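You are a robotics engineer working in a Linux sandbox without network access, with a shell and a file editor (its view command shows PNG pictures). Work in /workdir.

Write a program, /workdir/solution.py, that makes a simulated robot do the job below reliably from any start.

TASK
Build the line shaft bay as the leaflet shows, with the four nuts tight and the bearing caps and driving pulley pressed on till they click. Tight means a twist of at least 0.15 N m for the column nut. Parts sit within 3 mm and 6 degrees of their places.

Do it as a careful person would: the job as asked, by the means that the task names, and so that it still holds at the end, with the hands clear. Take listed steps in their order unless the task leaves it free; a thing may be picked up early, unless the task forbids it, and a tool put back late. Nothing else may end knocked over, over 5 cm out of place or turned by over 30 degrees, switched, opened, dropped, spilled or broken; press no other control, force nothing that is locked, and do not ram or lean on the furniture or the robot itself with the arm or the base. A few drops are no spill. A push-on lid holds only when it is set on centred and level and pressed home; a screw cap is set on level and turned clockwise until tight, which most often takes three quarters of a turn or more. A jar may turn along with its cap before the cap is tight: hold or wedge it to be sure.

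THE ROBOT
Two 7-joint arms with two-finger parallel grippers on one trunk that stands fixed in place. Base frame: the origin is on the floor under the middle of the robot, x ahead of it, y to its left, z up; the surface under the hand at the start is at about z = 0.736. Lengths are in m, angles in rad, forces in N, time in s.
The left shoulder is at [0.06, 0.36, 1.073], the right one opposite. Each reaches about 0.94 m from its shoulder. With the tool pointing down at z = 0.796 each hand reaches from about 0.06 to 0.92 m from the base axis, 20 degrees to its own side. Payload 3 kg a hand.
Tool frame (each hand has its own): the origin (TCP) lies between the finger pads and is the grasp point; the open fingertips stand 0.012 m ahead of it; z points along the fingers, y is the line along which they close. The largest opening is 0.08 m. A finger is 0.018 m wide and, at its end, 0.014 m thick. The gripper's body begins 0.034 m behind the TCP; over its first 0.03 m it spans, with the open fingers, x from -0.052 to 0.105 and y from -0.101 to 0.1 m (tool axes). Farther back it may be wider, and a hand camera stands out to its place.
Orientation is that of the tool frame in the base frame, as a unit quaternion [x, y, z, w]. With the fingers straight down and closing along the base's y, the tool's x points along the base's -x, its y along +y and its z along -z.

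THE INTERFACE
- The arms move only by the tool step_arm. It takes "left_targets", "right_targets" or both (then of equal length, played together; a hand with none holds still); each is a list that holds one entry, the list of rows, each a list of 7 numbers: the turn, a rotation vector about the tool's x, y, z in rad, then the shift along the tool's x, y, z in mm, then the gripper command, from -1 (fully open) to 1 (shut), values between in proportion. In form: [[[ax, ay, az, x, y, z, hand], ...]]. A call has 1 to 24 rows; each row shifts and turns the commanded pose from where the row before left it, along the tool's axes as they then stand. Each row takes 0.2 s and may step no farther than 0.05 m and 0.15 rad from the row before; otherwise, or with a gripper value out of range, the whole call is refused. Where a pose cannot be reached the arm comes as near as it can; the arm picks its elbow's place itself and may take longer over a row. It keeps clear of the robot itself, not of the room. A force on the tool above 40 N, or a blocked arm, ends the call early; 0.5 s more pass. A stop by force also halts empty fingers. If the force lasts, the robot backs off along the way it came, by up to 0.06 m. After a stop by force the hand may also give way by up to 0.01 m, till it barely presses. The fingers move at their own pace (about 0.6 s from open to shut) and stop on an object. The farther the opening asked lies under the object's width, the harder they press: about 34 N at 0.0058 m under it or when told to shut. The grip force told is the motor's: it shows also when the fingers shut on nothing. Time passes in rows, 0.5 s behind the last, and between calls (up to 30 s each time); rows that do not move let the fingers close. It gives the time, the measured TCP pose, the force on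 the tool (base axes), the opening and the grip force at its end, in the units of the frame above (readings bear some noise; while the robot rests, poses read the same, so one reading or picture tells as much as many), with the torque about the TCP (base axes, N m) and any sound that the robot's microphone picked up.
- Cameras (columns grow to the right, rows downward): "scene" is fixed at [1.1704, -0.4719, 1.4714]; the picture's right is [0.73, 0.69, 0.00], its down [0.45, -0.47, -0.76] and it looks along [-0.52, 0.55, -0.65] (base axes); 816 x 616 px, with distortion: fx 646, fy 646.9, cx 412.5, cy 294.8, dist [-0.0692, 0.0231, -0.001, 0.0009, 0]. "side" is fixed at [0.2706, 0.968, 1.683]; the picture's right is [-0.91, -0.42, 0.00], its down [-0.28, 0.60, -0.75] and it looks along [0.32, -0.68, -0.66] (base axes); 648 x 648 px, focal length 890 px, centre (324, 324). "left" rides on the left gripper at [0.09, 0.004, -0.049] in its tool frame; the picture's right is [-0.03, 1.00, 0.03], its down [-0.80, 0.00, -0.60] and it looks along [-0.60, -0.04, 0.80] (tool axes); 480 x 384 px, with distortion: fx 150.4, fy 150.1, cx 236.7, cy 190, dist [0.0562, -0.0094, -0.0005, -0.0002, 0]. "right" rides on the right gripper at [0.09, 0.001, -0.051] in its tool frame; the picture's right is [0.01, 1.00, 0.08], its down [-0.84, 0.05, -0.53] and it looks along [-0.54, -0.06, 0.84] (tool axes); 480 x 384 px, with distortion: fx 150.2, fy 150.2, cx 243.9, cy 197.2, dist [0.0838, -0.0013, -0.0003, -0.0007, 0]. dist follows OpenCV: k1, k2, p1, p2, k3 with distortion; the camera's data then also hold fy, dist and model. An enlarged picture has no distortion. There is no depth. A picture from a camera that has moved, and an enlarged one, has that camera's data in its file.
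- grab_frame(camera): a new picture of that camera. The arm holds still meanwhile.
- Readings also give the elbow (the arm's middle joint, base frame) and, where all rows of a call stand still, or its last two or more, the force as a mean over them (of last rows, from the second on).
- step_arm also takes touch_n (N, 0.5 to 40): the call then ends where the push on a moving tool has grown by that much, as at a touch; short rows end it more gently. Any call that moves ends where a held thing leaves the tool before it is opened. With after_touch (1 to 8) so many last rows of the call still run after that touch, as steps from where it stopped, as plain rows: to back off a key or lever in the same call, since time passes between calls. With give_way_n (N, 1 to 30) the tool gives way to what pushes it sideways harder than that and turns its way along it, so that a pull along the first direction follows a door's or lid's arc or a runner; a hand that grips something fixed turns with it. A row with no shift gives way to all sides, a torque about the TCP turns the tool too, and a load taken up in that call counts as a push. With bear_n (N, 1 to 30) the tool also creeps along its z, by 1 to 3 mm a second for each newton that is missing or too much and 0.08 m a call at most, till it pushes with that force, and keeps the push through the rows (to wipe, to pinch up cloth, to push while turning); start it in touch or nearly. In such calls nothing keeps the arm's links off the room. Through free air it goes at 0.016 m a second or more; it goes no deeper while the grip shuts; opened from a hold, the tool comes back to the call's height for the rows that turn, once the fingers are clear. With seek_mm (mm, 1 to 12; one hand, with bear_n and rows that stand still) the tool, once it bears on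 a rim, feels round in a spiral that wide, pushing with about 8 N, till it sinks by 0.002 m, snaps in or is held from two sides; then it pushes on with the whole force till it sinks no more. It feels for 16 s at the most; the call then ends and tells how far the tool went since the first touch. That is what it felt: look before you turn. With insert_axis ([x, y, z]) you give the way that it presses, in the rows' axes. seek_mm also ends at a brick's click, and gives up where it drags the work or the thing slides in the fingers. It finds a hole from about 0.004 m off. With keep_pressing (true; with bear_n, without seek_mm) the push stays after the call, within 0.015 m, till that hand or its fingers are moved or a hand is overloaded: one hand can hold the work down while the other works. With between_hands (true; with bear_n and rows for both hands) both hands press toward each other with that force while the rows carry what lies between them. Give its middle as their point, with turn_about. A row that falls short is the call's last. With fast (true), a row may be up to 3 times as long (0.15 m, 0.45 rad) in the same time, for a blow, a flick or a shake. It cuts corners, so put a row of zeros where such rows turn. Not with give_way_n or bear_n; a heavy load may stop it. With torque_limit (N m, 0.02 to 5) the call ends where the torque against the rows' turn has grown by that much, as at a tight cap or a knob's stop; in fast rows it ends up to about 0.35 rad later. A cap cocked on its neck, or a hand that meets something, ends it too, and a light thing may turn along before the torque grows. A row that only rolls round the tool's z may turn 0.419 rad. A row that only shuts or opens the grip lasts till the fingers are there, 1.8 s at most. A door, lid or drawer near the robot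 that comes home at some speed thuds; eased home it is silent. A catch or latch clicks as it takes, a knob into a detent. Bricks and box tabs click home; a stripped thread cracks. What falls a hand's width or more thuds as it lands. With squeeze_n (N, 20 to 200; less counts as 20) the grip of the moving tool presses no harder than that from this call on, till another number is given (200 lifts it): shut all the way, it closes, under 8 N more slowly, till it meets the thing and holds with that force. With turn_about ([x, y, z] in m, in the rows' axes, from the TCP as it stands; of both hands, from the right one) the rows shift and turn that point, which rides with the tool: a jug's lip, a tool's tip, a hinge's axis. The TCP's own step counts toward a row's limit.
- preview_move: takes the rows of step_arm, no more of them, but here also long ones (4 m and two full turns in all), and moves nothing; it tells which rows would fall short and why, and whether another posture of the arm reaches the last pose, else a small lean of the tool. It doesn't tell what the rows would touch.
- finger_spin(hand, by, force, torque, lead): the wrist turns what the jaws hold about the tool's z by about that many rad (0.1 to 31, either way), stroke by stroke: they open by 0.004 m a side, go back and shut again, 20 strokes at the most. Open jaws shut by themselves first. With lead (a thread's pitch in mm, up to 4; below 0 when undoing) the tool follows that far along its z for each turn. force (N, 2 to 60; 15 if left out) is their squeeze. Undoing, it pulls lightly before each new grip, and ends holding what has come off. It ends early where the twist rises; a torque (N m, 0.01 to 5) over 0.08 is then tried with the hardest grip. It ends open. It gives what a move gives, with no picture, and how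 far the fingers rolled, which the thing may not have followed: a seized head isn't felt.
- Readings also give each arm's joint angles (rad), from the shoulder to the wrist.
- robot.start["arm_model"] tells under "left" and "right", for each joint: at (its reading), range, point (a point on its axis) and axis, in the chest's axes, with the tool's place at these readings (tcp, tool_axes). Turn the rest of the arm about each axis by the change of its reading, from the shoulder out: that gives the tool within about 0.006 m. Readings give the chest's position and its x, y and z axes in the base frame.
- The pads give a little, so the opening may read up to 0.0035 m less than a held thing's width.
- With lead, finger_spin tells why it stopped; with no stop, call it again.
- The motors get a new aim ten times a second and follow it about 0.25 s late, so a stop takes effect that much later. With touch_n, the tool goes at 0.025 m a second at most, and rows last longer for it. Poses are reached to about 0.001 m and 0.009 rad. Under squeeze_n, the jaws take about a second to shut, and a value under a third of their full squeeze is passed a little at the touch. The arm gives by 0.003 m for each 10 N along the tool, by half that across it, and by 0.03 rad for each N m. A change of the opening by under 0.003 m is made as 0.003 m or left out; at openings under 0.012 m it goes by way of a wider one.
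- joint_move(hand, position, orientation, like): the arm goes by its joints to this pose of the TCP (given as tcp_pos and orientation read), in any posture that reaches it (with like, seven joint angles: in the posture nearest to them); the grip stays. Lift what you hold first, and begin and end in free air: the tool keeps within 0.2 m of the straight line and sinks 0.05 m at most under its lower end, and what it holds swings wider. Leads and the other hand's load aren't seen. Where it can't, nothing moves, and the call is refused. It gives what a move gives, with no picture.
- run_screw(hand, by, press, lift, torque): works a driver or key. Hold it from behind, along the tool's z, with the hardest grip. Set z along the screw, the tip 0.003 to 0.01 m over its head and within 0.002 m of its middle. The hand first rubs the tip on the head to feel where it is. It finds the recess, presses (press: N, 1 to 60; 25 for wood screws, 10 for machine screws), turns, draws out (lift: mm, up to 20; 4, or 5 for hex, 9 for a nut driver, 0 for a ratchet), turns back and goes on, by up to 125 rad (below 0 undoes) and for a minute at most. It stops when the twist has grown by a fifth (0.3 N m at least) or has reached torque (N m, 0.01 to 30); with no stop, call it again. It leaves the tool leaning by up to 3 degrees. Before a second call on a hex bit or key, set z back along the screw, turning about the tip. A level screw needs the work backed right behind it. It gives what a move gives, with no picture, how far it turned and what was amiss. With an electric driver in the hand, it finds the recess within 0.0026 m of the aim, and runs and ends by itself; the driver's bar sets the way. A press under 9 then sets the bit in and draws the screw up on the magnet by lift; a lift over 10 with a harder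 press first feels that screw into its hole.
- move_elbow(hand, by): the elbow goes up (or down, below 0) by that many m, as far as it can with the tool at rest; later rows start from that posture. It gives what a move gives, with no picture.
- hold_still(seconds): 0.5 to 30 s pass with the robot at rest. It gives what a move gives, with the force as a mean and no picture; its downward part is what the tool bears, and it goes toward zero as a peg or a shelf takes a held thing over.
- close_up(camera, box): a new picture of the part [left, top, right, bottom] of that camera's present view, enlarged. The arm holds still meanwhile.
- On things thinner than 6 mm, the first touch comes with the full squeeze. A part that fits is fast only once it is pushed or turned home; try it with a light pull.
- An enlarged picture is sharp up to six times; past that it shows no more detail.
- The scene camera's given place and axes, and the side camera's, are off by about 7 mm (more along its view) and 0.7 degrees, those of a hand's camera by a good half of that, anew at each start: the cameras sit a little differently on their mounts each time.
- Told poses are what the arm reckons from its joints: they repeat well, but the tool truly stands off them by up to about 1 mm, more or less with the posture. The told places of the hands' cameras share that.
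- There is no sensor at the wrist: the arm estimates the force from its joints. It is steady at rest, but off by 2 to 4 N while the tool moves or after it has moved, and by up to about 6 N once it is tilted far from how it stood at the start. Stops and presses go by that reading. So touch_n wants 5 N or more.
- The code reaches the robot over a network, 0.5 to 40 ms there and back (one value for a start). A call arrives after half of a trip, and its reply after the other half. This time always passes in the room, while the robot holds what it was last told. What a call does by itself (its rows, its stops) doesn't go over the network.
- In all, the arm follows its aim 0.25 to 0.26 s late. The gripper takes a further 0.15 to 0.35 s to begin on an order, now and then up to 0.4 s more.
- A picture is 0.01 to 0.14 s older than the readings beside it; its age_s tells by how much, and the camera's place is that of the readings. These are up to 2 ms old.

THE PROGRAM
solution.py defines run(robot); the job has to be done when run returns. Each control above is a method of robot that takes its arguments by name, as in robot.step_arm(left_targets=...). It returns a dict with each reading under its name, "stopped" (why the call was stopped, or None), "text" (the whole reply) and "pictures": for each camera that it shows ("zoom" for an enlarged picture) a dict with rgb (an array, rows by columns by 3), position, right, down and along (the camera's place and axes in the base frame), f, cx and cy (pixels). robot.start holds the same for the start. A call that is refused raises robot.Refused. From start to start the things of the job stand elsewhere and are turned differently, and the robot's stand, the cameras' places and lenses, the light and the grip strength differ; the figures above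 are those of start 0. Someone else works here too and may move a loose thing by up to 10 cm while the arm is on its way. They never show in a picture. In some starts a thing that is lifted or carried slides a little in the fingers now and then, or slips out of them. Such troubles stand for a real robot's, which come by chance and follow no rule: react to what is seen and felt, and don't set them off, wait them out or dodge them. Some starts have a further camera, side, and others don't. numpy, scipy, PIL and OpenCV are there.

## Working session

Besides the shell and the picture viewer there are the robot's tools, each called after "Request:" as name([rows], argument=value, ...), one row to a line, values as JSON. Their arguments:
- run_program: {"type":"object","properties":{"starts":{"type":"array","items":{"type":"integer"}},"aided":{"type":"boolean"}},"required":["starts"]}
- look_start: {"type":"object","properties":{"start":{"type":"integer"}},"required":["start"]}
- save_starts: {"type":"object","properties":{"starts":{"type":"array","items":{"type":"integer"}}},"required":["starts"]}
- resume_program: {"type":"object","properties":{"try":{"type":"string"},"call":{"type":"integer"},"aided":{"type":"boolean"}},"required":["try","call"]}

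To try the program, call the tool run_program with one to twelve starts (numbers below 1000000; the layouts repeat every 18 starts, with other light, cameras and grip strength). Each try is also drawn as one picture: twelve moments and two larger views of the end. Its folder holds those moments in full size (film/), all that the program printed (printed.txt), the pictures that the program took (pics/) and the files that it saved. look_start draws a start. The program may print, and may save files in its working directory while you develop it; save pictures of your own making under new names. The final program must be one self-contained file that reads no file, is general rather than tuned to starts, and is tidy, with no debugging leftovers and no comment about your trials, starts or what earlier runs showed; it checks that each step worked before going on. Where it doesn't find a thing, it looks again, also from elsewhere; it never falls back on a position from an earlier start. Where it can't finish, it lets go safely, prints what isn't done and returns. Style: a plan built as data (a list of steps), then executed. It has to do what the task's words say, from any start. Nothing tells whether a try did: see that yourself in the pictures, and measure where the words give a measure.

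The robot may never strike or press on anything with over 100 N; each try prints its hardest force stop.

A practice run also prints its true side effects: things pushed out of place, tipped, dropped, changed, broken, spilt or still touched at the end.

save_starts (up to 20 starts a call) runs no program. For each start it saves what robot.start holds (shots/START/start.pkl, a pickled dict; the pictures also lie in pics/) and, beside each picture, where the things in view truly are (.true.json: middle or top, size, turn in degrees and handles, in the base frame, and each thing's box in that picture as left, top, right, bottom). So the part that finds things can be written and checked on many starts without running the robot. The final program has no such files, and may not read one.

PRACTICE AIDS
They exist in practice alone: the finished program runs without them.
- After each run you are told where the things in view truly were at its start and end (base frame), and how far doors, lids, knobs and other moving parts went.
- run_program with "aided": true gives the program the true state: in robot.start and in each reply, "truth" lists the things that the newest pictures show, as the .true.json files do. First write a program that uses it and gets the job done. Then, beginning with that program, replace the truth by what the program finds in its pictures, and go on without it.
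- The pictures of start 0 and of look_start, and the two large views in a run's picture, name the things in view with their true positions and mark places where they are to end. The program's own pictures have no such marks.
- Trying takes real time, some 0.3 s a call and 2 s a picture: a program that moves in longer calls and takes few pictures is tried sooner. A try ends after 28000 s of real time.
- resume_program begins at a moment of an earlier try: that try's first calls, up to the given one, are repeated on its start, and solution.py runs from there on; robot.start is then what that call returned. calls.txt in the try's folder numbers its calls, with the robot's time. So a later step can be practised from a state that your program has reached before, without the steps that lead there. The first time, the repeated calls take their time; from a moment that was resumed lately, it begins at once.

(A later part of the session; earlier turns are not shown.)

```bash
cd /workdir && ls && wc -l src/*
```

```text
__pycache__
build.py
cj.py
data
dev.py
e_.py
ed.py
hs.py
lg.sh
main.py
mo.py
montage.py
ms.py
off.py
ok.sh
old
pd.py
pics
ps.py
runs
sheet.py
shots
slips.py
sol_dev.py
sol_topple.py
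solution.py
src
st.py
start0
states
t1.py
t10.py
t11.py
t12.py
t12.sh
t13.py
t14.py
t15.py
t16.py
t17.py
t18.py
t19.py
t2.py
t20.py
t21.py
t22.py
t23.py
t23b.py
t24.py
t25.py
t25b.py
t26.py
t27.py
t28.py
t29.py
t3.py
t30.py
t31.py
t32.py
t32b.py
t33.py
t34.py
t4.py
t5.py
t6.py
t7.py
t8.py
t9.py
truth.py
tw.py
v
  196 src/10_geometry.py
   64 src/20_shapes.py
  226 src/30_vision.py
   79 src/35_chart.py
  243 src/40_arm.py
  508 src/50_bench.py
  172 src/60_survey.py
  403 src/70_skills.py
   46 src/80_plan.py
 1937 total
```

```bash
cd /workdir && cat src/60_survey.py
```

```text
# ---------------------------------------------------------------- getting about and finding things

STANDS = ((640, 130), (640, 430), (740, 280), (560, 280), (720, 0), (540, 60), (560, 540), (730, 500), (650, 280))
SURE, LIKELY = 0.55, 0.4    # shares of a shape's edges that have to be met: to find it, and to confirm it


class Surveyor:
    """Moves the hands through free air and finds out where things are."""

    def __init__(self, robot):
        self.rig = Rig(robot)
        self.arms = self.rig.arms
        self.bench = Bench(self.arms)
        self.last_seen, self.floor_moved = None, False

    def rest(self, arm):
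        """Bring an arm out of the way and into its usual posture."""
        home = hand_pose((620, arm.sign * 560, self.bench.table + 310), 0)
        if distance(arm.pose, home) > 15:
            self.go(arm, home)
        if arm.contorted and not arm.held:
            arm.straighten()

    def travel(self, arm, goal):
        """Bring a hand to a pose in free air, with the other one out of the way unless it is busy."""
        other = self.arms[arm is self.arms[0]]
        if not other.busy:
            self.rest(other)
        if arm.contorted and not arm.held:
            self.rest(arm)
        self.go(arm, goal)

    def go(self, arm, goal):
        for leg in self.bench.route(arm, goal):
            if len(leg) > 1 or distance(arm.pose, leg[0]) > 1.5 or angle_between(arm.pose, leg[0]) > 1:
                arm.glide(*leg)
                arm.expect(leg[-1], 35)

    def stands(self, near=None):
        """Bring the hands, one after the other, to places from which they look over the table."""
        stands = [(arm, hand_pose((x, arm.sign * y, self.bench.table + height), 0, -20))
                  for height in (300, 240) for x, y in STANDS for arm in self.arms]
        if near is not None:
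            stands.sort(key=lambda stand: (distance(stand[0].pose, stand[1]) < 15, distance(stand[1], shift(70, 0, 450) @ near)))
        for arm, pose in stands:
            self.travel(arm, pose)
            if not arm.held and arm.opening != OPEN:
                arm.move(opening=OPEN)
            yield arm

    def hiders(self, thing):
        """The shapes near a thing that may stand in front of it."""
        return [(other.shape, other.pose) for other in self.bench.things(thing)
                if other.kind and distance(other.pose, thing.pose) < 200]

    def survey(self):
        pad_views = [self.calibrate(arm) for arm in self.arms]
        self.find_floor(8)
        for arm, views in zip(self.arms, pad_views):
            self.measure_floor(arm, views)
        self.find_leaflet()
        self.find_parts()

    def calibrate(self, arm):
        """Find the camera's place on the hand from pictures of the finger pads, which are returned."""
        for x, y in STANDS:
            self.travel(arm, hand_pose((x, arm.sign * (y + 200), self.bench.table + 240), 0, -25))
            views = []
            for opening in (OPEN, 24):
                arm.move(opening=opening)
                views += [arm.look(apply(arm.pose, slab(36, 26, -14, 18, y=side * (opening / 2 + 5)))) for side in SIDES]
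            arm.move(opening=OPEN)
            if calibrate_on_pads(arm, views) > 0.7:
                arm.white = table_white(arm.look(), self.bench.table)
                return views
        raise Trouble(f"the {arm.side} camera does not show the finger pads")

    def find_floor(self, doubt):
        """Find the bay floor; the table's height may be off by doubt."""
        bench = self.bench
        for arm in self.stands():
            view = arm.look()
            for point in patches(chart(view, colour_masks(view)["warm"], [bench.table + DECK_Z]), 190, 330):
                guess = level(*point, bench.table, -90)
                close = arm.look(apply(guess, slab(380, 330, 0, 30)))
                poses = [shift(z=z) @ guess @ turn(z=yaw) for yaw in range(-50, 51, 2) for z in {-doubt, 0, doubt}]
                finds = search(DECK, poses, [close], 24, 3)
                floor, met = max((fit(DECK, pose, [close], (4, 4, doubt, 0, 0, 2), reaches=WIDE) for pose in finds),
                                 key=lambda found: found[1])
                if met > LIKELY:
                    bench.place_floor(floor)
                    self.floor_moved = False
                    return
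        raise Trouble("the bay floor is not to be seen")

    def measure_floor(self, arm, pad_views):
        """Look at the floor from three sides, for its exact place and for that of the camera."""
        bench, views = self.bench, []
        for yaw in (-70, 0, 70):
            point = bench.floor[:3, 3] + (-40, 0, 220)
            self.travel(arm, hand_pose(point, 0.6 * arm.outward(point) + yaw))
            views.append(arm.look(apply(bench.floor, FLOOR.corners)))
        floor, met = calibrate(arm, pad_views, views, bench.floor, (8, 6) + WIDE)
        if met < LIKELY:
            raise Trouble("the bay floor could not be measured")
        bench.floor, bench.table = floor, floor[2, 3]

    def find_leaflet(self):
        """The leaflet stands behind the floor, where the hands have to keep clear of it."""
        bench = self.bench
        poses = [bench.floor @ level(-30, 220, 0, yaw) for yaw in range(-44, 45, 2)]
        for aside in (120, 30, 220):
            views = []
            for arm in self.arms[::-1]:
                self.travel(arm, hand_pose((640, bench.floor[1, 3] + arm.sign * aside, bench.table + 300), 0, 10))
                views.append(arm.look())
            pose, met = max((fit(LEAFLET, find, views, (10, 10, 0, 0, 0, 3), reaches=(8, 6) + FINE)
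                             for find in search(LEAFLET, poses, views, 190, 4)), key=lambda found: found[1])
            if met > 0.45:
                bench.fixtures.append(Thing(LEAFLET, pose))
                return

    def find_parts(self):
        """Look from stand after stand till all parts are known."""
        for arm in self.stands(self.last_seen) if self.bench.missing() else ():
            self.scan(arm)
            if not self.bench.missing():
                self.bench.top |= covered([self.bench.cloud()])
                return
        if self.bench.missing():
            raise Trouble(f"a {self.bench.missing()[0].name} is not to be seen")

    def scan(self, arm):
        """Look closely at each patch of colour that no known thing accounts for."""
        view, bench = arm.look(), self.bench
        masks, below, missing = colour_masks(view), view.pose[:2, 3], set(bench.missing())
        bench.top |= chart(view, ~masks["any"], [bench.table]) & (np.linalg.norm(CELLS - below, axis=2) < 340)
        table, unknown = covered([CELLS[bench.surface]]), ~silhouettes(view, bench.things())
        lost = self.last_seen is not None
        for colour, heights, shortest, longest in PATCHES + (FALLEN_PATCHES if lost else ()):
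            kinds = [kind for kind in KINDS.values() if kind.colour == colour]
            postures = [(kind, lie, pose) for kind in kinds for lie in kind.lies for pose in lie.postures(kind.shape)
                        if lost or pose is kind.lies[0].pose]
            cells = chart(view, masks[colour], bench.table + np.array(heights)) & chart(view, unknown, [bench.table + heights[0]])
            for point in patches(cells & table, shortest, longest):
                if np.linalg.norm(point - below) < 340 and set(kinds) & missing:
                    self.identify(arm, [Thing(kind.shape, shift(*point, bench.table) @ pose, kind, lie)
                                        for kind, lie, pose in postures])

    def identify(self, arm, guesses):
        """Add to the bench whichever of the guessed parts fits best, if it fits well and better than its rivals."""
        bench = self.bench
        foot = shift(*guesses[0].middle[:2], bench.table)
        corners = apply(inverse(foot), np.vstack([part.surround(0) for part in guesses]))
        radius = np.linalg.norm(corners[:, :2], axis=1).max()
        span, step = 10 + radius / (6 if self.last_seen is None else 3), 1.2 + radius / 80
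        view = arm.look(apply(foot, rod(2 * (radius + span), 0, corners[:, 2].max())))
        for part in guesses:
            pose, met = best_fit(part.shape, part.turnings(180, 2 * step), [view], span, part.doubt(3, 0.5, 5),
                                 self.hiders(part), step)
            sunk = max(0, bench.table - lowest(part.shape, pose))
            part.pose, part.met = shift(z=sunk) @ pose, met - 0.015 * sunk
        part = max(guesses, key=lambda guess: guess.met - 0.03 * guess.propped)
        rivals = [thing for thing in bench.things() if thing.shape is not part.lie.holder and thing.overlaps(part)]
        if part.kind not in bench.missing() + [rival.kind for rival in rivals]:
            rivals.append(min((other for other in bench.parts if other.kind is part.kind), key=lambda other: other.met))
        if part.met > max([SURE] + [rival.met + 0.05 for rival in rivals]):
            bench.parts = [other for other in bench.parts if other not in rivals] + [part]
            if part.lie.holder and part.lie.holder not in [fixture.shape for fixture in bench.fixtures]:
                bench.fixtures.append(Thing(part.lie.holder, part.pose))
```

```bash
cd /workdir && cat src/50_bench.py
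```

```text
# ---------------------------------------------------------------- the parts and the bench they lie on

@dataclass
class Grip:
    """The tool's pose in a part's frame."""
    pose: np.ndarray
    width: float        # of the part between the pads
    span: float         # of what the open fingers have to pass
    cost: float


def grip_pose(tips, yaw, lean, x=0.0):
    """The tool with the lowest edge of its fingertips at a height."""
    return hand_pose((x, 0, tips + 12 * np.cos(np.radians(lean)) + 9 * np.sin(np.radians(abs(lean)))), yaw, lean)


def grips(width, tips, yaws, leans, rolls=(0,), x=0.0, back=0.0, span=0.0, cost=0.0):
    return [Grip(turn(x=roll) @ grip_pose(tips, yaw, lean, x) @ shift(z=-back), width, span or width,
                 cost + max(0, -lean) / 2) for yaw, lean, roll in itertools.product(yaws, leans, rolls)]


def lowest(shape, pose):
    return apply(pose, np.vstack(shape.solids))[:, 2].min()


def resting(shape, axes):
    """The pose of a shape that is turned so and touches the table, with its middle over the origin."""
    pose = frame(axes[:3, :3], 0) @ shift(*-shape.middle)
    return shift(z=-lowest(shape, pose)) @ pose


@dataclass(eq=False)
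class Lie:
    """A part's pose as it rests on the table, and the grips that take it from there."""
    pose: np.ndarray
    grips: list
    turns: tuple = (0,)             # the turns about the vertical at which these grips fit
    tilts: tuple = ()               # the turns about x and y that it may have when it is propped on something
    holder: Shape = None            # what it lies in
    tipped: np.ndarray = None       # if it has fallen over: the pose from which it settles on a better face

    def postures(self, shape):
        propped = [shift(z=lowest(shape, self.pose)) @ resting(shape, turn(*tilt) @ self.pose) for tilt in self.tilts]
        return [self.pose] + propped


def fallen(shape, axes, tip, holds, **more):
    """The lie of a part that has to be tipped about y by an angle, if any; the holds are grips in the table's frame."""
    pose = resting(shape, axes)
    holds = [Grip(inverse(pose) @ grip.pose, grip.width, grip.span, grip.cost) for grip in holds]
    return Lie(pose, [grip for grip in holds if gap_to(gripper_boxes(0)[4:], grip.pose, shape.cloud).min() > 5],
               tipped=resting(shape, turn(y=tip) @ axes) if tip else None, **more)


def gap_to(boxes, pose, cloud):
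    """For each box in the frame of pose, how far the nearest point of the cloud is from it."""
    local = apply(inverse(pose), cloud)
    local = local[((local > boxes[:, 0::2].min(0) - 30) & (local < boxes[:, 1::2].max(0) + 30)).all(1)][:, None]
    outside = np.maximum(np.maximum(boxes[:, 0::2] - local, local - boxes[:, 1::2]), 0)
    return np.sqrt((outside ** 2).sum(2).min(0, initial=900))


def room_round(shape, pose, cloud):
    return gap_to(np.c_[shape.low, shape.high].reshape(1, 6), pose, cloud)[0]


@dataclass(eq=False)
class Kind:
    name: str
    count: int
    shape: Shape
    period: float                   # the turn about the vertical after which it looks the same; 0 if it is round
    colour: str
    lies: list                      # the usual one comes first
    depth: float                    # how far it goes into its seat
    on: tuple                       # the shapes that it sits on
    joints: tuple = ((0, 0, 5),)    # where it meets them
    push: float = 12.0              # the force, in N, that seats it
    rolls: tuple = ()               # if its axis is level: the turns about it in which it may be seated

    @property
    def axis(self):
        return ALONG if self.rolls else UP

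    @property
    def symmetries(self):
        return [turn(x=roll) for roll in self.rolls] or [turn(z=yaw) for yaw in np.arange(0, 360, self.period or 15)]


AROUND, SQUARE, LENGTHWISE, CROSSWISE = range(0, 360, 15), (0, 90, 180, 270), (0, 180), (90, 270)
NOTCH = 7.5     # the turn from one pose of a stroke to the next
LEANS, SLANTS, ROLLS = (0, 10, -10, 20, -20, 30, -30), (0, 20, -20, -38, -48), range(-50, 51, 10)
ON_SIDE, ON_END = turn(y=-90), turn(y=-90) @ turn(z=90)

COLUMN_LIES = [
    Lie(shift(), grips(24, 91.5, SQUARE, LEANS + (-40,))
        + grips(6, 104, AROUND, LEANS + (40, -40, 50, -50, -60), back=6, cost=30)),
    fallen(COLUMN, turn(y=-91.4), 91.4,
           grips(16, 2, LENGTHWISE, SLANTS, x=-6, span=26) + grips(24, 2, LENGTHWISE, SLANTS, x=-36, cost=10)
           + grips(16, 7, LENGTHWISE, SLANTS, (0, 15, -15), x=22, span=26, cost=5)
           + grips(28, 2, LENGTHWISE, SLANTS, x=60, cost=20), tilts=[(0, tilt) for tilt in (-15, -5, 5, 15)])]
NUT_LIES = [
    Lie(shift(), grips(24, 2.5, AROUND, LEANS + (-40,))),
    fallen(NUT, ON_SIDE, 68, grips(24, 4, LENGTHWISE, SLANTS, x=-4) + grips(16, 4, CROSSWISE, SLANTS)),
    fallen(NUT, turn(y=180), 70, grips(24, 2, LENGTHWISE, SLANTS, x=-3), turns=AROUND)]
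BEARING_LIES = [
    Lie(shift(), grips(32, 10.5, LENGTHWISE, LEANS) + grips(16, 10.5, CROSSWISE, LEANS, cost=15)),
    fallen(BEARING, ON_SIDE, 68, grips(32, 2, LENGTHWISE, SLANTS)),
    fallen(BEARING, ON_END, 68, grips(16, 12, LENGTHWISE, SLANTS))]
CAP_LIES = [
    Lie(shift(), grips(33, 2, LENGTHWISE, LEANS) + grips(16, 4.5, CROSSWISE, LEANS, cost=25)),
    fallen(CAP, ON_SIDE, 66, grips(33, 2, LENGTHWISE, SLANTS) + grips(24, 2, CROSSWISE, SLANTS[:3], cost=15)),
    fallen(CAP, ON_END, 68, grips(16, 12, LENGTHWISE, SLANTS))]
GIRDER_LIES = [
    Lie(shift(), grips(24, 2.5, CROSSWISE, LEANS), tilts=[(9, 0)]),
    fallen(GIRDER, ON_SIDE, 70, grips(39, 2, (180,), SLANTS[-1:], x=-21) + grips(23, 2.5, CROSSWISE, LEANS),
           tilts=[(-9, 0), (9, 0)])]
SHAFT_GRIPS = grips(10, -10, LENGTHWISE, LEANS[:3], LEANS, x=-11)
SHAFT_LIES = [
    Lie(shift(z=32.5), SHAFT_GRIPS, tilts=[(0, -3), (0, 3)], holder=CRADLE),
    Lie(resting(SHAFT, turn(y=3.4)), SHAFT_GRIPS, tilts=[(0, -8), (0, 5)])]
PULLEY_GRIPS = grips(52, -7, (180,), LEANS, LEANS[:3])
PULLEY_LIES = [
    Lie(shift(z=30), PULLEY_GRIPS, LENGTHWISE, holder=RACK), Lie(shift(z=26), PULLEY_GRIPS, LENGTHWISE),
    fallen(PULLEY, ON_SIDE, 0, grips(52, 2, (180,), (0, -10, -38, -48, -60, -75), x=-2), turns=AROUND,
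           tilts=[(0, tilt) for tilt in (15, 30, 45, 60)])]

KINDS = {kind.name: kind for kind in (
    Kind("column", 4, COLUMN, 90, "green", COLUMN_LIES, depth=10.5, on=(DECK,)),
    Kind("girder", 2, GIRDER, 180, "black", GIRDER_LIES, depth=30, on=(COLUMN,), joints=((0, -STUD_Y, 10), (0, STUD_Y, 10))),
    Kind("nut", 4, NUT, 0, "warm", NUT_LIES, depth=7, on=(COLUMN, GIRDER), joints=((0, 0, 0),)),
    Kind("bearing", 2, BEARING, 180, "warm", BEARING_LIES, depth=7, on=(GIRDER,), push=20),
    Kind("shaft", 1, SHAFT, 360, "any", SHAFT_LIES, depth=20, on=(BEARING,), rolls=ROLLS,
         joints=((-FRAME_X - SHAFT_X, 0, 0), (FRAME_X - SHAFT_X, 0, 0))),
    Kind("cap", 2, CAP, 180, "warm", CAP_LIES, depth=6.5, on=(BEARING,)),
    Kind("pulley", 1, PULLEY, 180, "blue", PULLEY_LIES, depth=18, on=(SHAFT,), joints=((0, 0, 0),), rolls=ROLLS))}

# A colour, the heights over the table at which its parts show it, and how long their patches can be.
PATCHES = (("green", (10, 50, 90), 8, 70), ("blue", (38,), 16, 90), ("black", (10,), 110, 200),
           ("any", (16,), 150, 280), ("warm", (10,), 12, 70))
FALLEN_PATCHES = (("green", (16,), 60, 170), ("blue", (12,), 30, 90), ("black", (25,), 25, 130))


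@dataclass(eq=False)
class Thing:
    shape: Shape
    pose: np.ndarray
    kind: Kind = None
    lie: Lie = None
    seat: np.ndarray = None     # its place in the floor's frame, once it sits there
    met: float = 1.0            # how well its shape fitted when it was found

    @property
    def cloud(self):
        return apply(self.pose, self.shape.cloud)

    @property
    def middle(self):
        return apply(self.pose, self.shape.middle)

    @property
    def fallen(self):
        return self.lie.tipped is not None

    @property
    def stand(self):
        """The lie in which it is set down on the bare table."""
        return self.kind.lies[1] if self.lie.holder else self.lie

    @property
    def propped(self):
        return tilt_of(self.pose @ inverse(self.lie.pose)) > 0.5

    @property
    def period(self):
        return 360 if self.fallen or self.propped else self.kind.period

    def turnings(self, within, step):
        """Its pose, turned about the vertical by angles between which its corners move by step."""
        radius = np.linalg.norm((self.surround(0) - self.middle)[:, :2], axis=1).max()
        within = min(within, self.period / 2)
        count = int(within / np.degrees(step / radius) + 0.7)
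        return [spun(self.pose, yaw, self.middle) for yaw in np.linspace(-within, within, 2 * count + 1)]

    def doubt(self, across, height, yaw):
        """How far its pose may be off."""
        return across, across, height + 8 * self.propped, 6 * self.propped, 6 * self.propped, yaw if self.period else 0

    def overlaps(self, other):
        return any(room_round(a.shape, a.pose, [b.middle]) < 4 for a, b in ((self, other), (other, self)))

    def surround(self, margin):
        """The corners of a box round it."""
        return apply(self.pose, box(*np.c_[self.shape.low - margin, self.shape.high + margin].ravel()))


@dataclass
class Transfer:
    """One way to bring a part from where it is to a goal."""
    cost: float
    part: Thing
    arm: Arm
    grip: Grip
    start: np.ndarray
    goal: np.ndarray
    opening: float = OPEN
    dragged: bool = False


class Bench:
    """What is known of the table and of the things on it, and what the hands can do among them."""

    def __init__(self, arms):
        self.arms, self.table = arms, 740.0
        self.parts, self.fixtures = [], []
        self.floor = np.eye(4)
        self.top = np.zeros(CELLS.shape[:2], bool)      # the cells that are known to be on the table

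    @property
    def surface(self):
        """The cells that are well inside the table's edge."""
        return largest(grown(self.top | covered([self.cloud()]), -8))

    def things(self, *without):
        """All that stands on the table."""
        held = [arm.held for arm in self.arms]
        things = [Thing(FLOOR, self.floor), Thing(DECK, self.floor, seat=np.eye(4))] + self.fixtures + self.parts
        return [thing for thing in things if thing not in without and thing not in held]

    def cloud(self, *without):
        return np.vstack([thing.cloud for thing in self.things(*without)])

    def missing(self):
        return [kind for kind in KINDS.values() if sum(part.kind is kind for part in self.parts) < kind.count]

    def loose(self, kind):
        return [part for part in self.parts if part.kind is kind and part.seat is None]

    def seated(self, kind, seat):
        """The part that sits at this seat, or None."""
        return next((part for part in self.parts
                     if part.kind is kind and part.seat is not None and distance(part.seat, seat) < 20), None)

    @property
    def shaft(self):
        return self.seated(KINDS["shaft"], SHAFT_SEAT)

    def place_floor(self, floor):
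        self.floor = floor
        for part in self.parts:
            if part.seat is not None:
                part.pose = floor @ part.seat

    def hand_clear(self, arm, pose, opening, cloud, fingers=1.0, body=7.0):
        """Whether the hand and the wrist at this pose keep their distance from the table and the cloud."""
        boxes, room, wrist = gripper_boxes(opening), np.repeat((fingers, body), 4), arm.wrist_axis(pose)
        bottoms = pose[2, 3] + np.minimum(boxes[:, 0::2] * pose[2, :3], boxes[:, 1::2] * pose[2, :3]).sum(1)
        underside = wrist[:, 2].min() - WRIST_RADIUS - body
        return (all(bottoms - self.table >= room) and all(gap_to(boxes, pose, cloud) >= room) and underside > self.table
                and (cdist(wrist, cloud[cloud[:, 2] > underside]) > WRIST_RADIUS + body).all())

    def way_in(self, arm, pose, opening, cloud):
        """Whether the open hand can come down to this pose."""
        poses = [lifted(pose, up) for up in (0, 15, 35)]
        poses += [shift(z=up) @ poses[-1] for up in (25, 65, 115)]
        return all(self.hand_clear(arm, pose, opening, cloud) for pose in poses)

    def passes(self, arm, pose, cloud):
        """Whether the hand at this pose has room to spare for what it holds, or else for opening."""
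        if not self.hand_clear(arm, pose, arm.gap, cloud, 12, 15):
            return False
        if arm.held:
            return room_round(arm.held.shape, pose @ arm.grasp, cloud) >= 12
        return self.hand_clear(arm, pose, OPEN, cloud, 12, 15)

    def askance(self, arm, pose, point):
        """Poses that swing about the vertical through a point, from a second angle of view to the given pose."""
        def free(pose):
            return arm.reaches(pose, -15) and self.passes(arm, arm.drawn_in(pose), cloud)

        cloud = self.cloud()
        swings = [[pose, *itertools.takewhile(free, (spun(pose, side * yaw, point) for yaw in (15, 30, 45, 60)))]
                  for side in SIDES]
        best = max(swings, key=lambda swing: len(swing) - self.strain(arm, swing[-1]) / 30)
        return [arm.drawn_in(pose) for pose in best[::-1]]

    @staticmethod
    def strain(arm, pose):
        """How awkward a pose is for an arm."""
        return np.maximum(0, 30 - arm.slack(pose)) + 0.04 * abs(arm.roll(pose) + 20) + tilt_of(pose @ DOWN) / 2

    def transfers(self, part, start, lie, goals, arms):
        """The ways to take the part, as it lies at start, to one of the goals, if there are any; the best come first."""
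        ways, starts = [], [start @ inverse(lie.pose) @ turn(z=yaw) @ lie.pose for yaw in lie.turns]
        for arm, grip, pose in itertools.product(arms, lie.grips, starts):
            first = pose @ grip.pose
            if arm.reaches(first):
                ends = np.reshape(pose if goals is None else goals, (-1, 4, 4))
                last = ends @ grip.pose
                costs = grip.cost + self.strain(arm, first) + self.strain(arm, last) + distance(first, last) / 60
                ways += [Transfer(costs[k], part, arm, grip, pose, ends[k]) for k in np.flatnonzero(arm.reaches(last))]
        cloud, openings = self.cloud(part), {}
        for way in sorted(ways, key=lambda way: way.cost):
            arm, span, first = way.arm, way.grip.span, way.start @ way.grip.pose
            key = arm, first.tobytes()
            if key not in openings:
                openings[key] = next((span + play for play, room in ((22, 29), (14, 19), (7, 7))
                                      if self.way_in(arm, first, span + room, cloud)), None)
            way.opening = openings[key]
            if way.opening and self.way_in(arm, way.goal @ way.grip.pose, span + 7, cloud):
                yield way

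    def transfer(self, part, start, lie, goals, arms):
        return next(self.transfers(part, start, lie, goals, arms), None)

    def spots(self, part, pose, yaws, count=4, apart=35):
        """Free places for a part in a pose, with room for the fingers; the nearest to both shoulders come first."""
        taken = covered(thing.cloud for thing in self.things(part))
        free = self.surface & ~grown(taken, 6)
        farther = np.max([np.linalg.norm(CELLS - arm.shoulder[:2], axis=2) for arm in self.arms], axis=0)
        costs = np.where(grown(taken, 34) | grown(~self.top, apart - 15), np.inf, farther + 20 * grown(taken, 44))
        spots = []
        for yaw in yaws:
            footprint = covered([apply(level(*CELLS[30, 30], 0, yaw) @ pose, part.shape.corners)])[:61, :61]
            left = np.where(cv2.erode(free.astype(np.uint8), footprint.astype(np.uint8)), costs, np.inf)
            for _ in range(count):
                point = CELLS.reshape(-1, 2)[left.argmin()]
                spots.append((left.min(), level(*point, self.table, yaw) @ pose))
                left[np.hypot(*(CELLS - point).T).T < apart] = np.inf
        return [spot for cost, spot in sorted(spots, key=lambda entry: entry[0]) if cost < np.inf]

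    def near_spots(self, part):
        return self.spots(part, part.stand.pose, np.arange(0, part.kind.period or 1, 15))

    def all_spots(self, part, pose):
        return self.spots(part, pose, range(0, 360, 30), 40, 60)

    def move_to(self, part, spot):
        """The best way to stand the part on a spot, or None."""
        return self.transfer(part, part.pose, part.lie, [spot @ same for same in part.kind.symmetries], self.arms)

    def right(self, part):
        """A transfer that tips a fallen part up, or else lays it where a hand can do that; or None."""
        lie = part.lie
        tips, moves = (self.transfers(part, part.pose, lie, self.all_spots(part, pose), self.arms)
                       for pose in (lie.tipped, lie.pose))
        moves = (way for way in moves
                 if self.transfer(part, way.goal, lie, way.goal @ inverse(lie.pose) @ lie.tipped, self.arms))
        return next(itertools.chain(tips, moves), None)

    def half_turn(self, pulley, arm):
        """A transfer that stands the pulley on the table, and the poses in which the hand goes round it there."""
        lie, cloud = Lie(PULLEY_LIES[1].pose, PULLEY_GRIPS), self.cloud(pulley)
        for way in self.transfers(pulley, pulley.pose, lie, self.all_spots(pulley, lie.pose), [arm]):
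            for side in SIDES:
                poses = [way.goal @ grip_pose(-7, 180 + side * yaw, 0) for yaw in range(0, 181, 20)]
                poses.append(way.goal @ turn(z=180) @ way.grip.pose)
                if all(arm.reaches(pose) and self.hand_clear(arm, pose, OPEN, cloud, 5, 12) for pose in poses):
                    if self.way_in(arm, poses[-1], OPEN, cloud):
                        return way, poses
        raise Trouble("there is no room to turn the pulley round")

    def stages(self, part):
        """The spots on which a part may be set down on its way, the best first."""
        if self.can_take(part, part.pose):
            yield from self.near_spots(part)
            yield from self.all_spots(part, part.stand.pose)

    def choose(self, kind, seat, arms):
        """The best next transfer towards filling a seat, or None, and whether it ends there and not on the way."""
        goals = [self.floor @ seat @ symmetry for symmetry in kind.symmetries]
        parts = [part for part in self.loose(kind) if distance(part.pose, goals[0]) < 30] or self.loose(kind)
        for part in parts:
            way = part.fallen and self.right(part)
            if way:
                return way, False
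        upright = [part for part in parts if not part.fallen]
        ways = [self.transfer(part, part.pose, part.lie, goals, arms) for part in upright]
        choices = [(way.cost, way, True) for way in ways if way]
        for part in upright:
            for tried, spot in enumerate(self.stages(part)):
                if any(part.lie.holder or cost < 50 + 10 * tried for cost, _, _ in choices):
                    break
                second = self.transfer(part, spot, part.stand, goals, arms)
                first = second and self.move_to(part, spot)
                if first:
                    choices.append((30 + first.cost + second.cost, first, False))
        if choices:
            return min(choices, key=lambda choice: choice[0])[1:]
        return next(itertools.chain(*map(self.rescues, parts), *map(self.drags, parts)), None), False

    def can_take(self, part, pose):
        return self.transfer(part, pose, part.lie, None, self.arms) is not None

    def without(self, parts, *fixtures):
        """The bench as it would be with some parts gone and more fixtures on it."""
        bench = copy.copy(self)
        bench.parts, bench.fixtures = [part for part in self.parts if part not in parts], [*self.fixtures, *fixtures]
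        return bench

    def built(self):
        """The bench as it will be once the frames stand."""
        return self.without([part for part in self.parts if part.shape in (COLUMN, GIRDER)], Thing(BUILT_BAY, self.floor))

    def precaution(self):
        """A transfer that helps a small part which the frames would shut in, or None."""
        built = self.built()
        return next((way for part in built.parts if not built.can_take(part, part.pose) for way in self.rescues(part)), None)

    def rescues(self, stranded):
        """Transfers that bring a part, or else a neighbour that is in the hand's way, to a free spot."""
        def frees(parts):
            return self.without(parts).can_take(stranded, stranded.pose)

        near = [part for part in self.parts
                if part.seat is None and not part.lie.holder and distance(part.pose, stranded.pose) < 150]
        near.sort(key=lambda part: -distance(part.pose, stranded.pose))
        for part in list(near):
            others = [other for other in near if other is not part]
            near = others if frees(others) else near
        for part in (near or [stranded]) if frees(near) else ():
            for spot in self.near_spots(part) if self.can_take(part, part.pose) else ():
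                way = self.move_to(part, spot)
                if way and distance(spot, stranded.pose) > 80 and self.built().can_take(part, spot):
                    yield way

    def pinches(self, part):
        """Makeshift grips, from any side and anywhere along a part, that are good enough for dragging it."""
        own, size = part.cloud, part.shape.high - part.shape.low
        length, along = max(0, size.max() / 2 - 12) * (size.max() > 60), part.pose[:3, size.argmax()]
        for offset, yaw, lean, roll, aside in itertools.product(np.linspace(-length, length, 1 + int(length / 10)), AROUND,
                                                                LEANS + (-40, -50), (0, 18, -18), (0, 6, -6)):
            x, y, z = part.middle + offset * along
            pose = shift(x, y) @ grip_pose(max(z - 7, self.table + 2 + abs(roll) / 2), yaw, lean) @ turn(x=roll) @ shift(aside)
            local = apply(inverse(pose), own)
            between = local[(abs(local[:, 0]) < 12) & (local[:, 2] < 14), 1]
            if len(between) > 5 and np.ptp(between) < OPEN - 22:
                pose, width = pose @ shift(y=(between.min() + between.max()) / 2), np.ptp(between)
                if gap_to(gripper_boxes(0)[4:], pose, own).min() > 5:
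                    yield Grip(inverse(part.pose) @ pose, width, width, 2 * width + abs(offset) / 5 + 3 * (abs(aside) + abs(roll)))

    def drags(self, part):
        """Transfers that slide a part which cannot be gripped properly over the table, to where it can."""
        cloud, off_table = self.cloud(part), ~grown(self.top, 8)

        def along(step, pose):
            return [shift(*share * step) @ pose for share in np.linspace(0.15, 1, 8)]

        steps = [turn(z=yaw)[:3, 0] * length for length in (40, 70, 100, 140) for yaw in AROUND]
        steps = [step for step in steps
                 if not (off_table & covered([part.cloud + step])).any()
                 and all(room_round(part.shape, pose, cloud) > 0 for pose in along(step, part.pose))
                 and all(self.can_take(part, pose) for pose in along(step, part.pose)[-2:])]
        for way in self.transfers(part, part.pose, Lie(part.pose, list(self.pinches(part))), None, self.arms):
            for step in steps:
                if all(way.arm.reaches(pose) and self.hand_clear(way.arm, pose, way.opening, cloud)
                       for pose in along(step, part.pose @ way.grip.pose)):
                    yield replace(way, goal=shift(*step) @ part.pose, dragged=True)

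    def best_pose(self, poses, opening, arms, touched):
        """Which of the arms and which of the poses are best for touching a thing."""
        cloud = self.cloud(touched)
        choices = [(self.strain(arm, pose), arm, pose) for arm in arms for pose in poses if arm.reaches(pose)]
        for _, arm, pose in sorted(choices, key=lambda choice: choice[0]):
            if self.way_in(arm, pose, opening, cloud):
                return arm, pose
        raise Trouble(f"no hand can get at the {touched.kind.name}")

    def stroke(self, nut, seat, opening):
        """The arm and the poses, round the nut's seat, of the longest clockwise stroke that a hand can make."""
        cloud, strokes = self.cloud(nut), []
        for arm, lean in itertools.product(self.arms, (0, 10, -20, -30, -40)):
            rolls = np.arange(-196, 108, NOTCH)[::-arm.sign]
            poses = [grip_pose(6, arm.outward(seat[:3, 3]) + arm.sign * roll, lean) for roll in rolls]
            for free, run in itertools.groupby(poses, lambda pose: arm.reaches(seat @ pose, 9)
                                               and self.hand_clear(arm, seat @ pose, opening, cloud)):
                run = list(run)
                if free and len(run) > 5:
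                    slack = min(arm.slack(seat @ pose) for pose in run)
                    strokes.append((NOTCH * len(run) / (3 if lean else 1) - abs(lean) / 3 + min(slack, 100) / 10, arm, run))
        if not strokes:
            raise Trouble("no hand can get round the nut")
        return max(strokes, key=lambda stroke: stroke[0])[1:]

    def detour(self, arm, start, goal):
        """The poses of a level way that carries a part round the bay floor rather than over it."""
        def cost(poses):
            points = np.array(poses)[:, :3, 3]
            over = (abs(apply(inverse(self.floor), points)[:, :2]) < FLOOR.high[:2] + 25).all(1)
            return np.linalg.norm(np.diff(points, axis=0), axis=1) @ (1 + 5 * (over | ~arm.reaches(np.array(poses), 0)))[1:]

        (x, y, z), (side, front) = apply(inverse(self.floor), goal[:3, 3]), FLOOR.high[:2] + 50
        ring = apply(self.floor, [(-side, y, z), (-side, -front, z), (x, -front, z), (side, -front, z), (side, y, z)])
        vias = [()] + [ring[a:b][::order] for a, b in itertools.combinations(range(6), 2) for order in SIDES]
        return min((arm.sweep(start, goal, via) for via in vias), key=cost)

    def route(self, arm, goal):
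        """The legs of the lowest way up, across and down that passes everything with room to spare."""
        cloud, start = self.cloud(), arm.pose
        least = max(start[2, 3], goal[2, 3], 0 if arm.held else self.table + 170)
        for height in least + np.arange(0, 300, 15):
            ends = [shift(z=height - pose[2, 3]) @ pose for pose in (start, goal)]
            across = self.detour(arm, *ends) if arm.held else arm.sweep(*ends)
            if all(self.passes(arm, pose, cloud) for pose in across):
                return [across[:1], across[1:], [arm.drawn_in(goal)]]
        raise Trouble("no free way for the hand")
```

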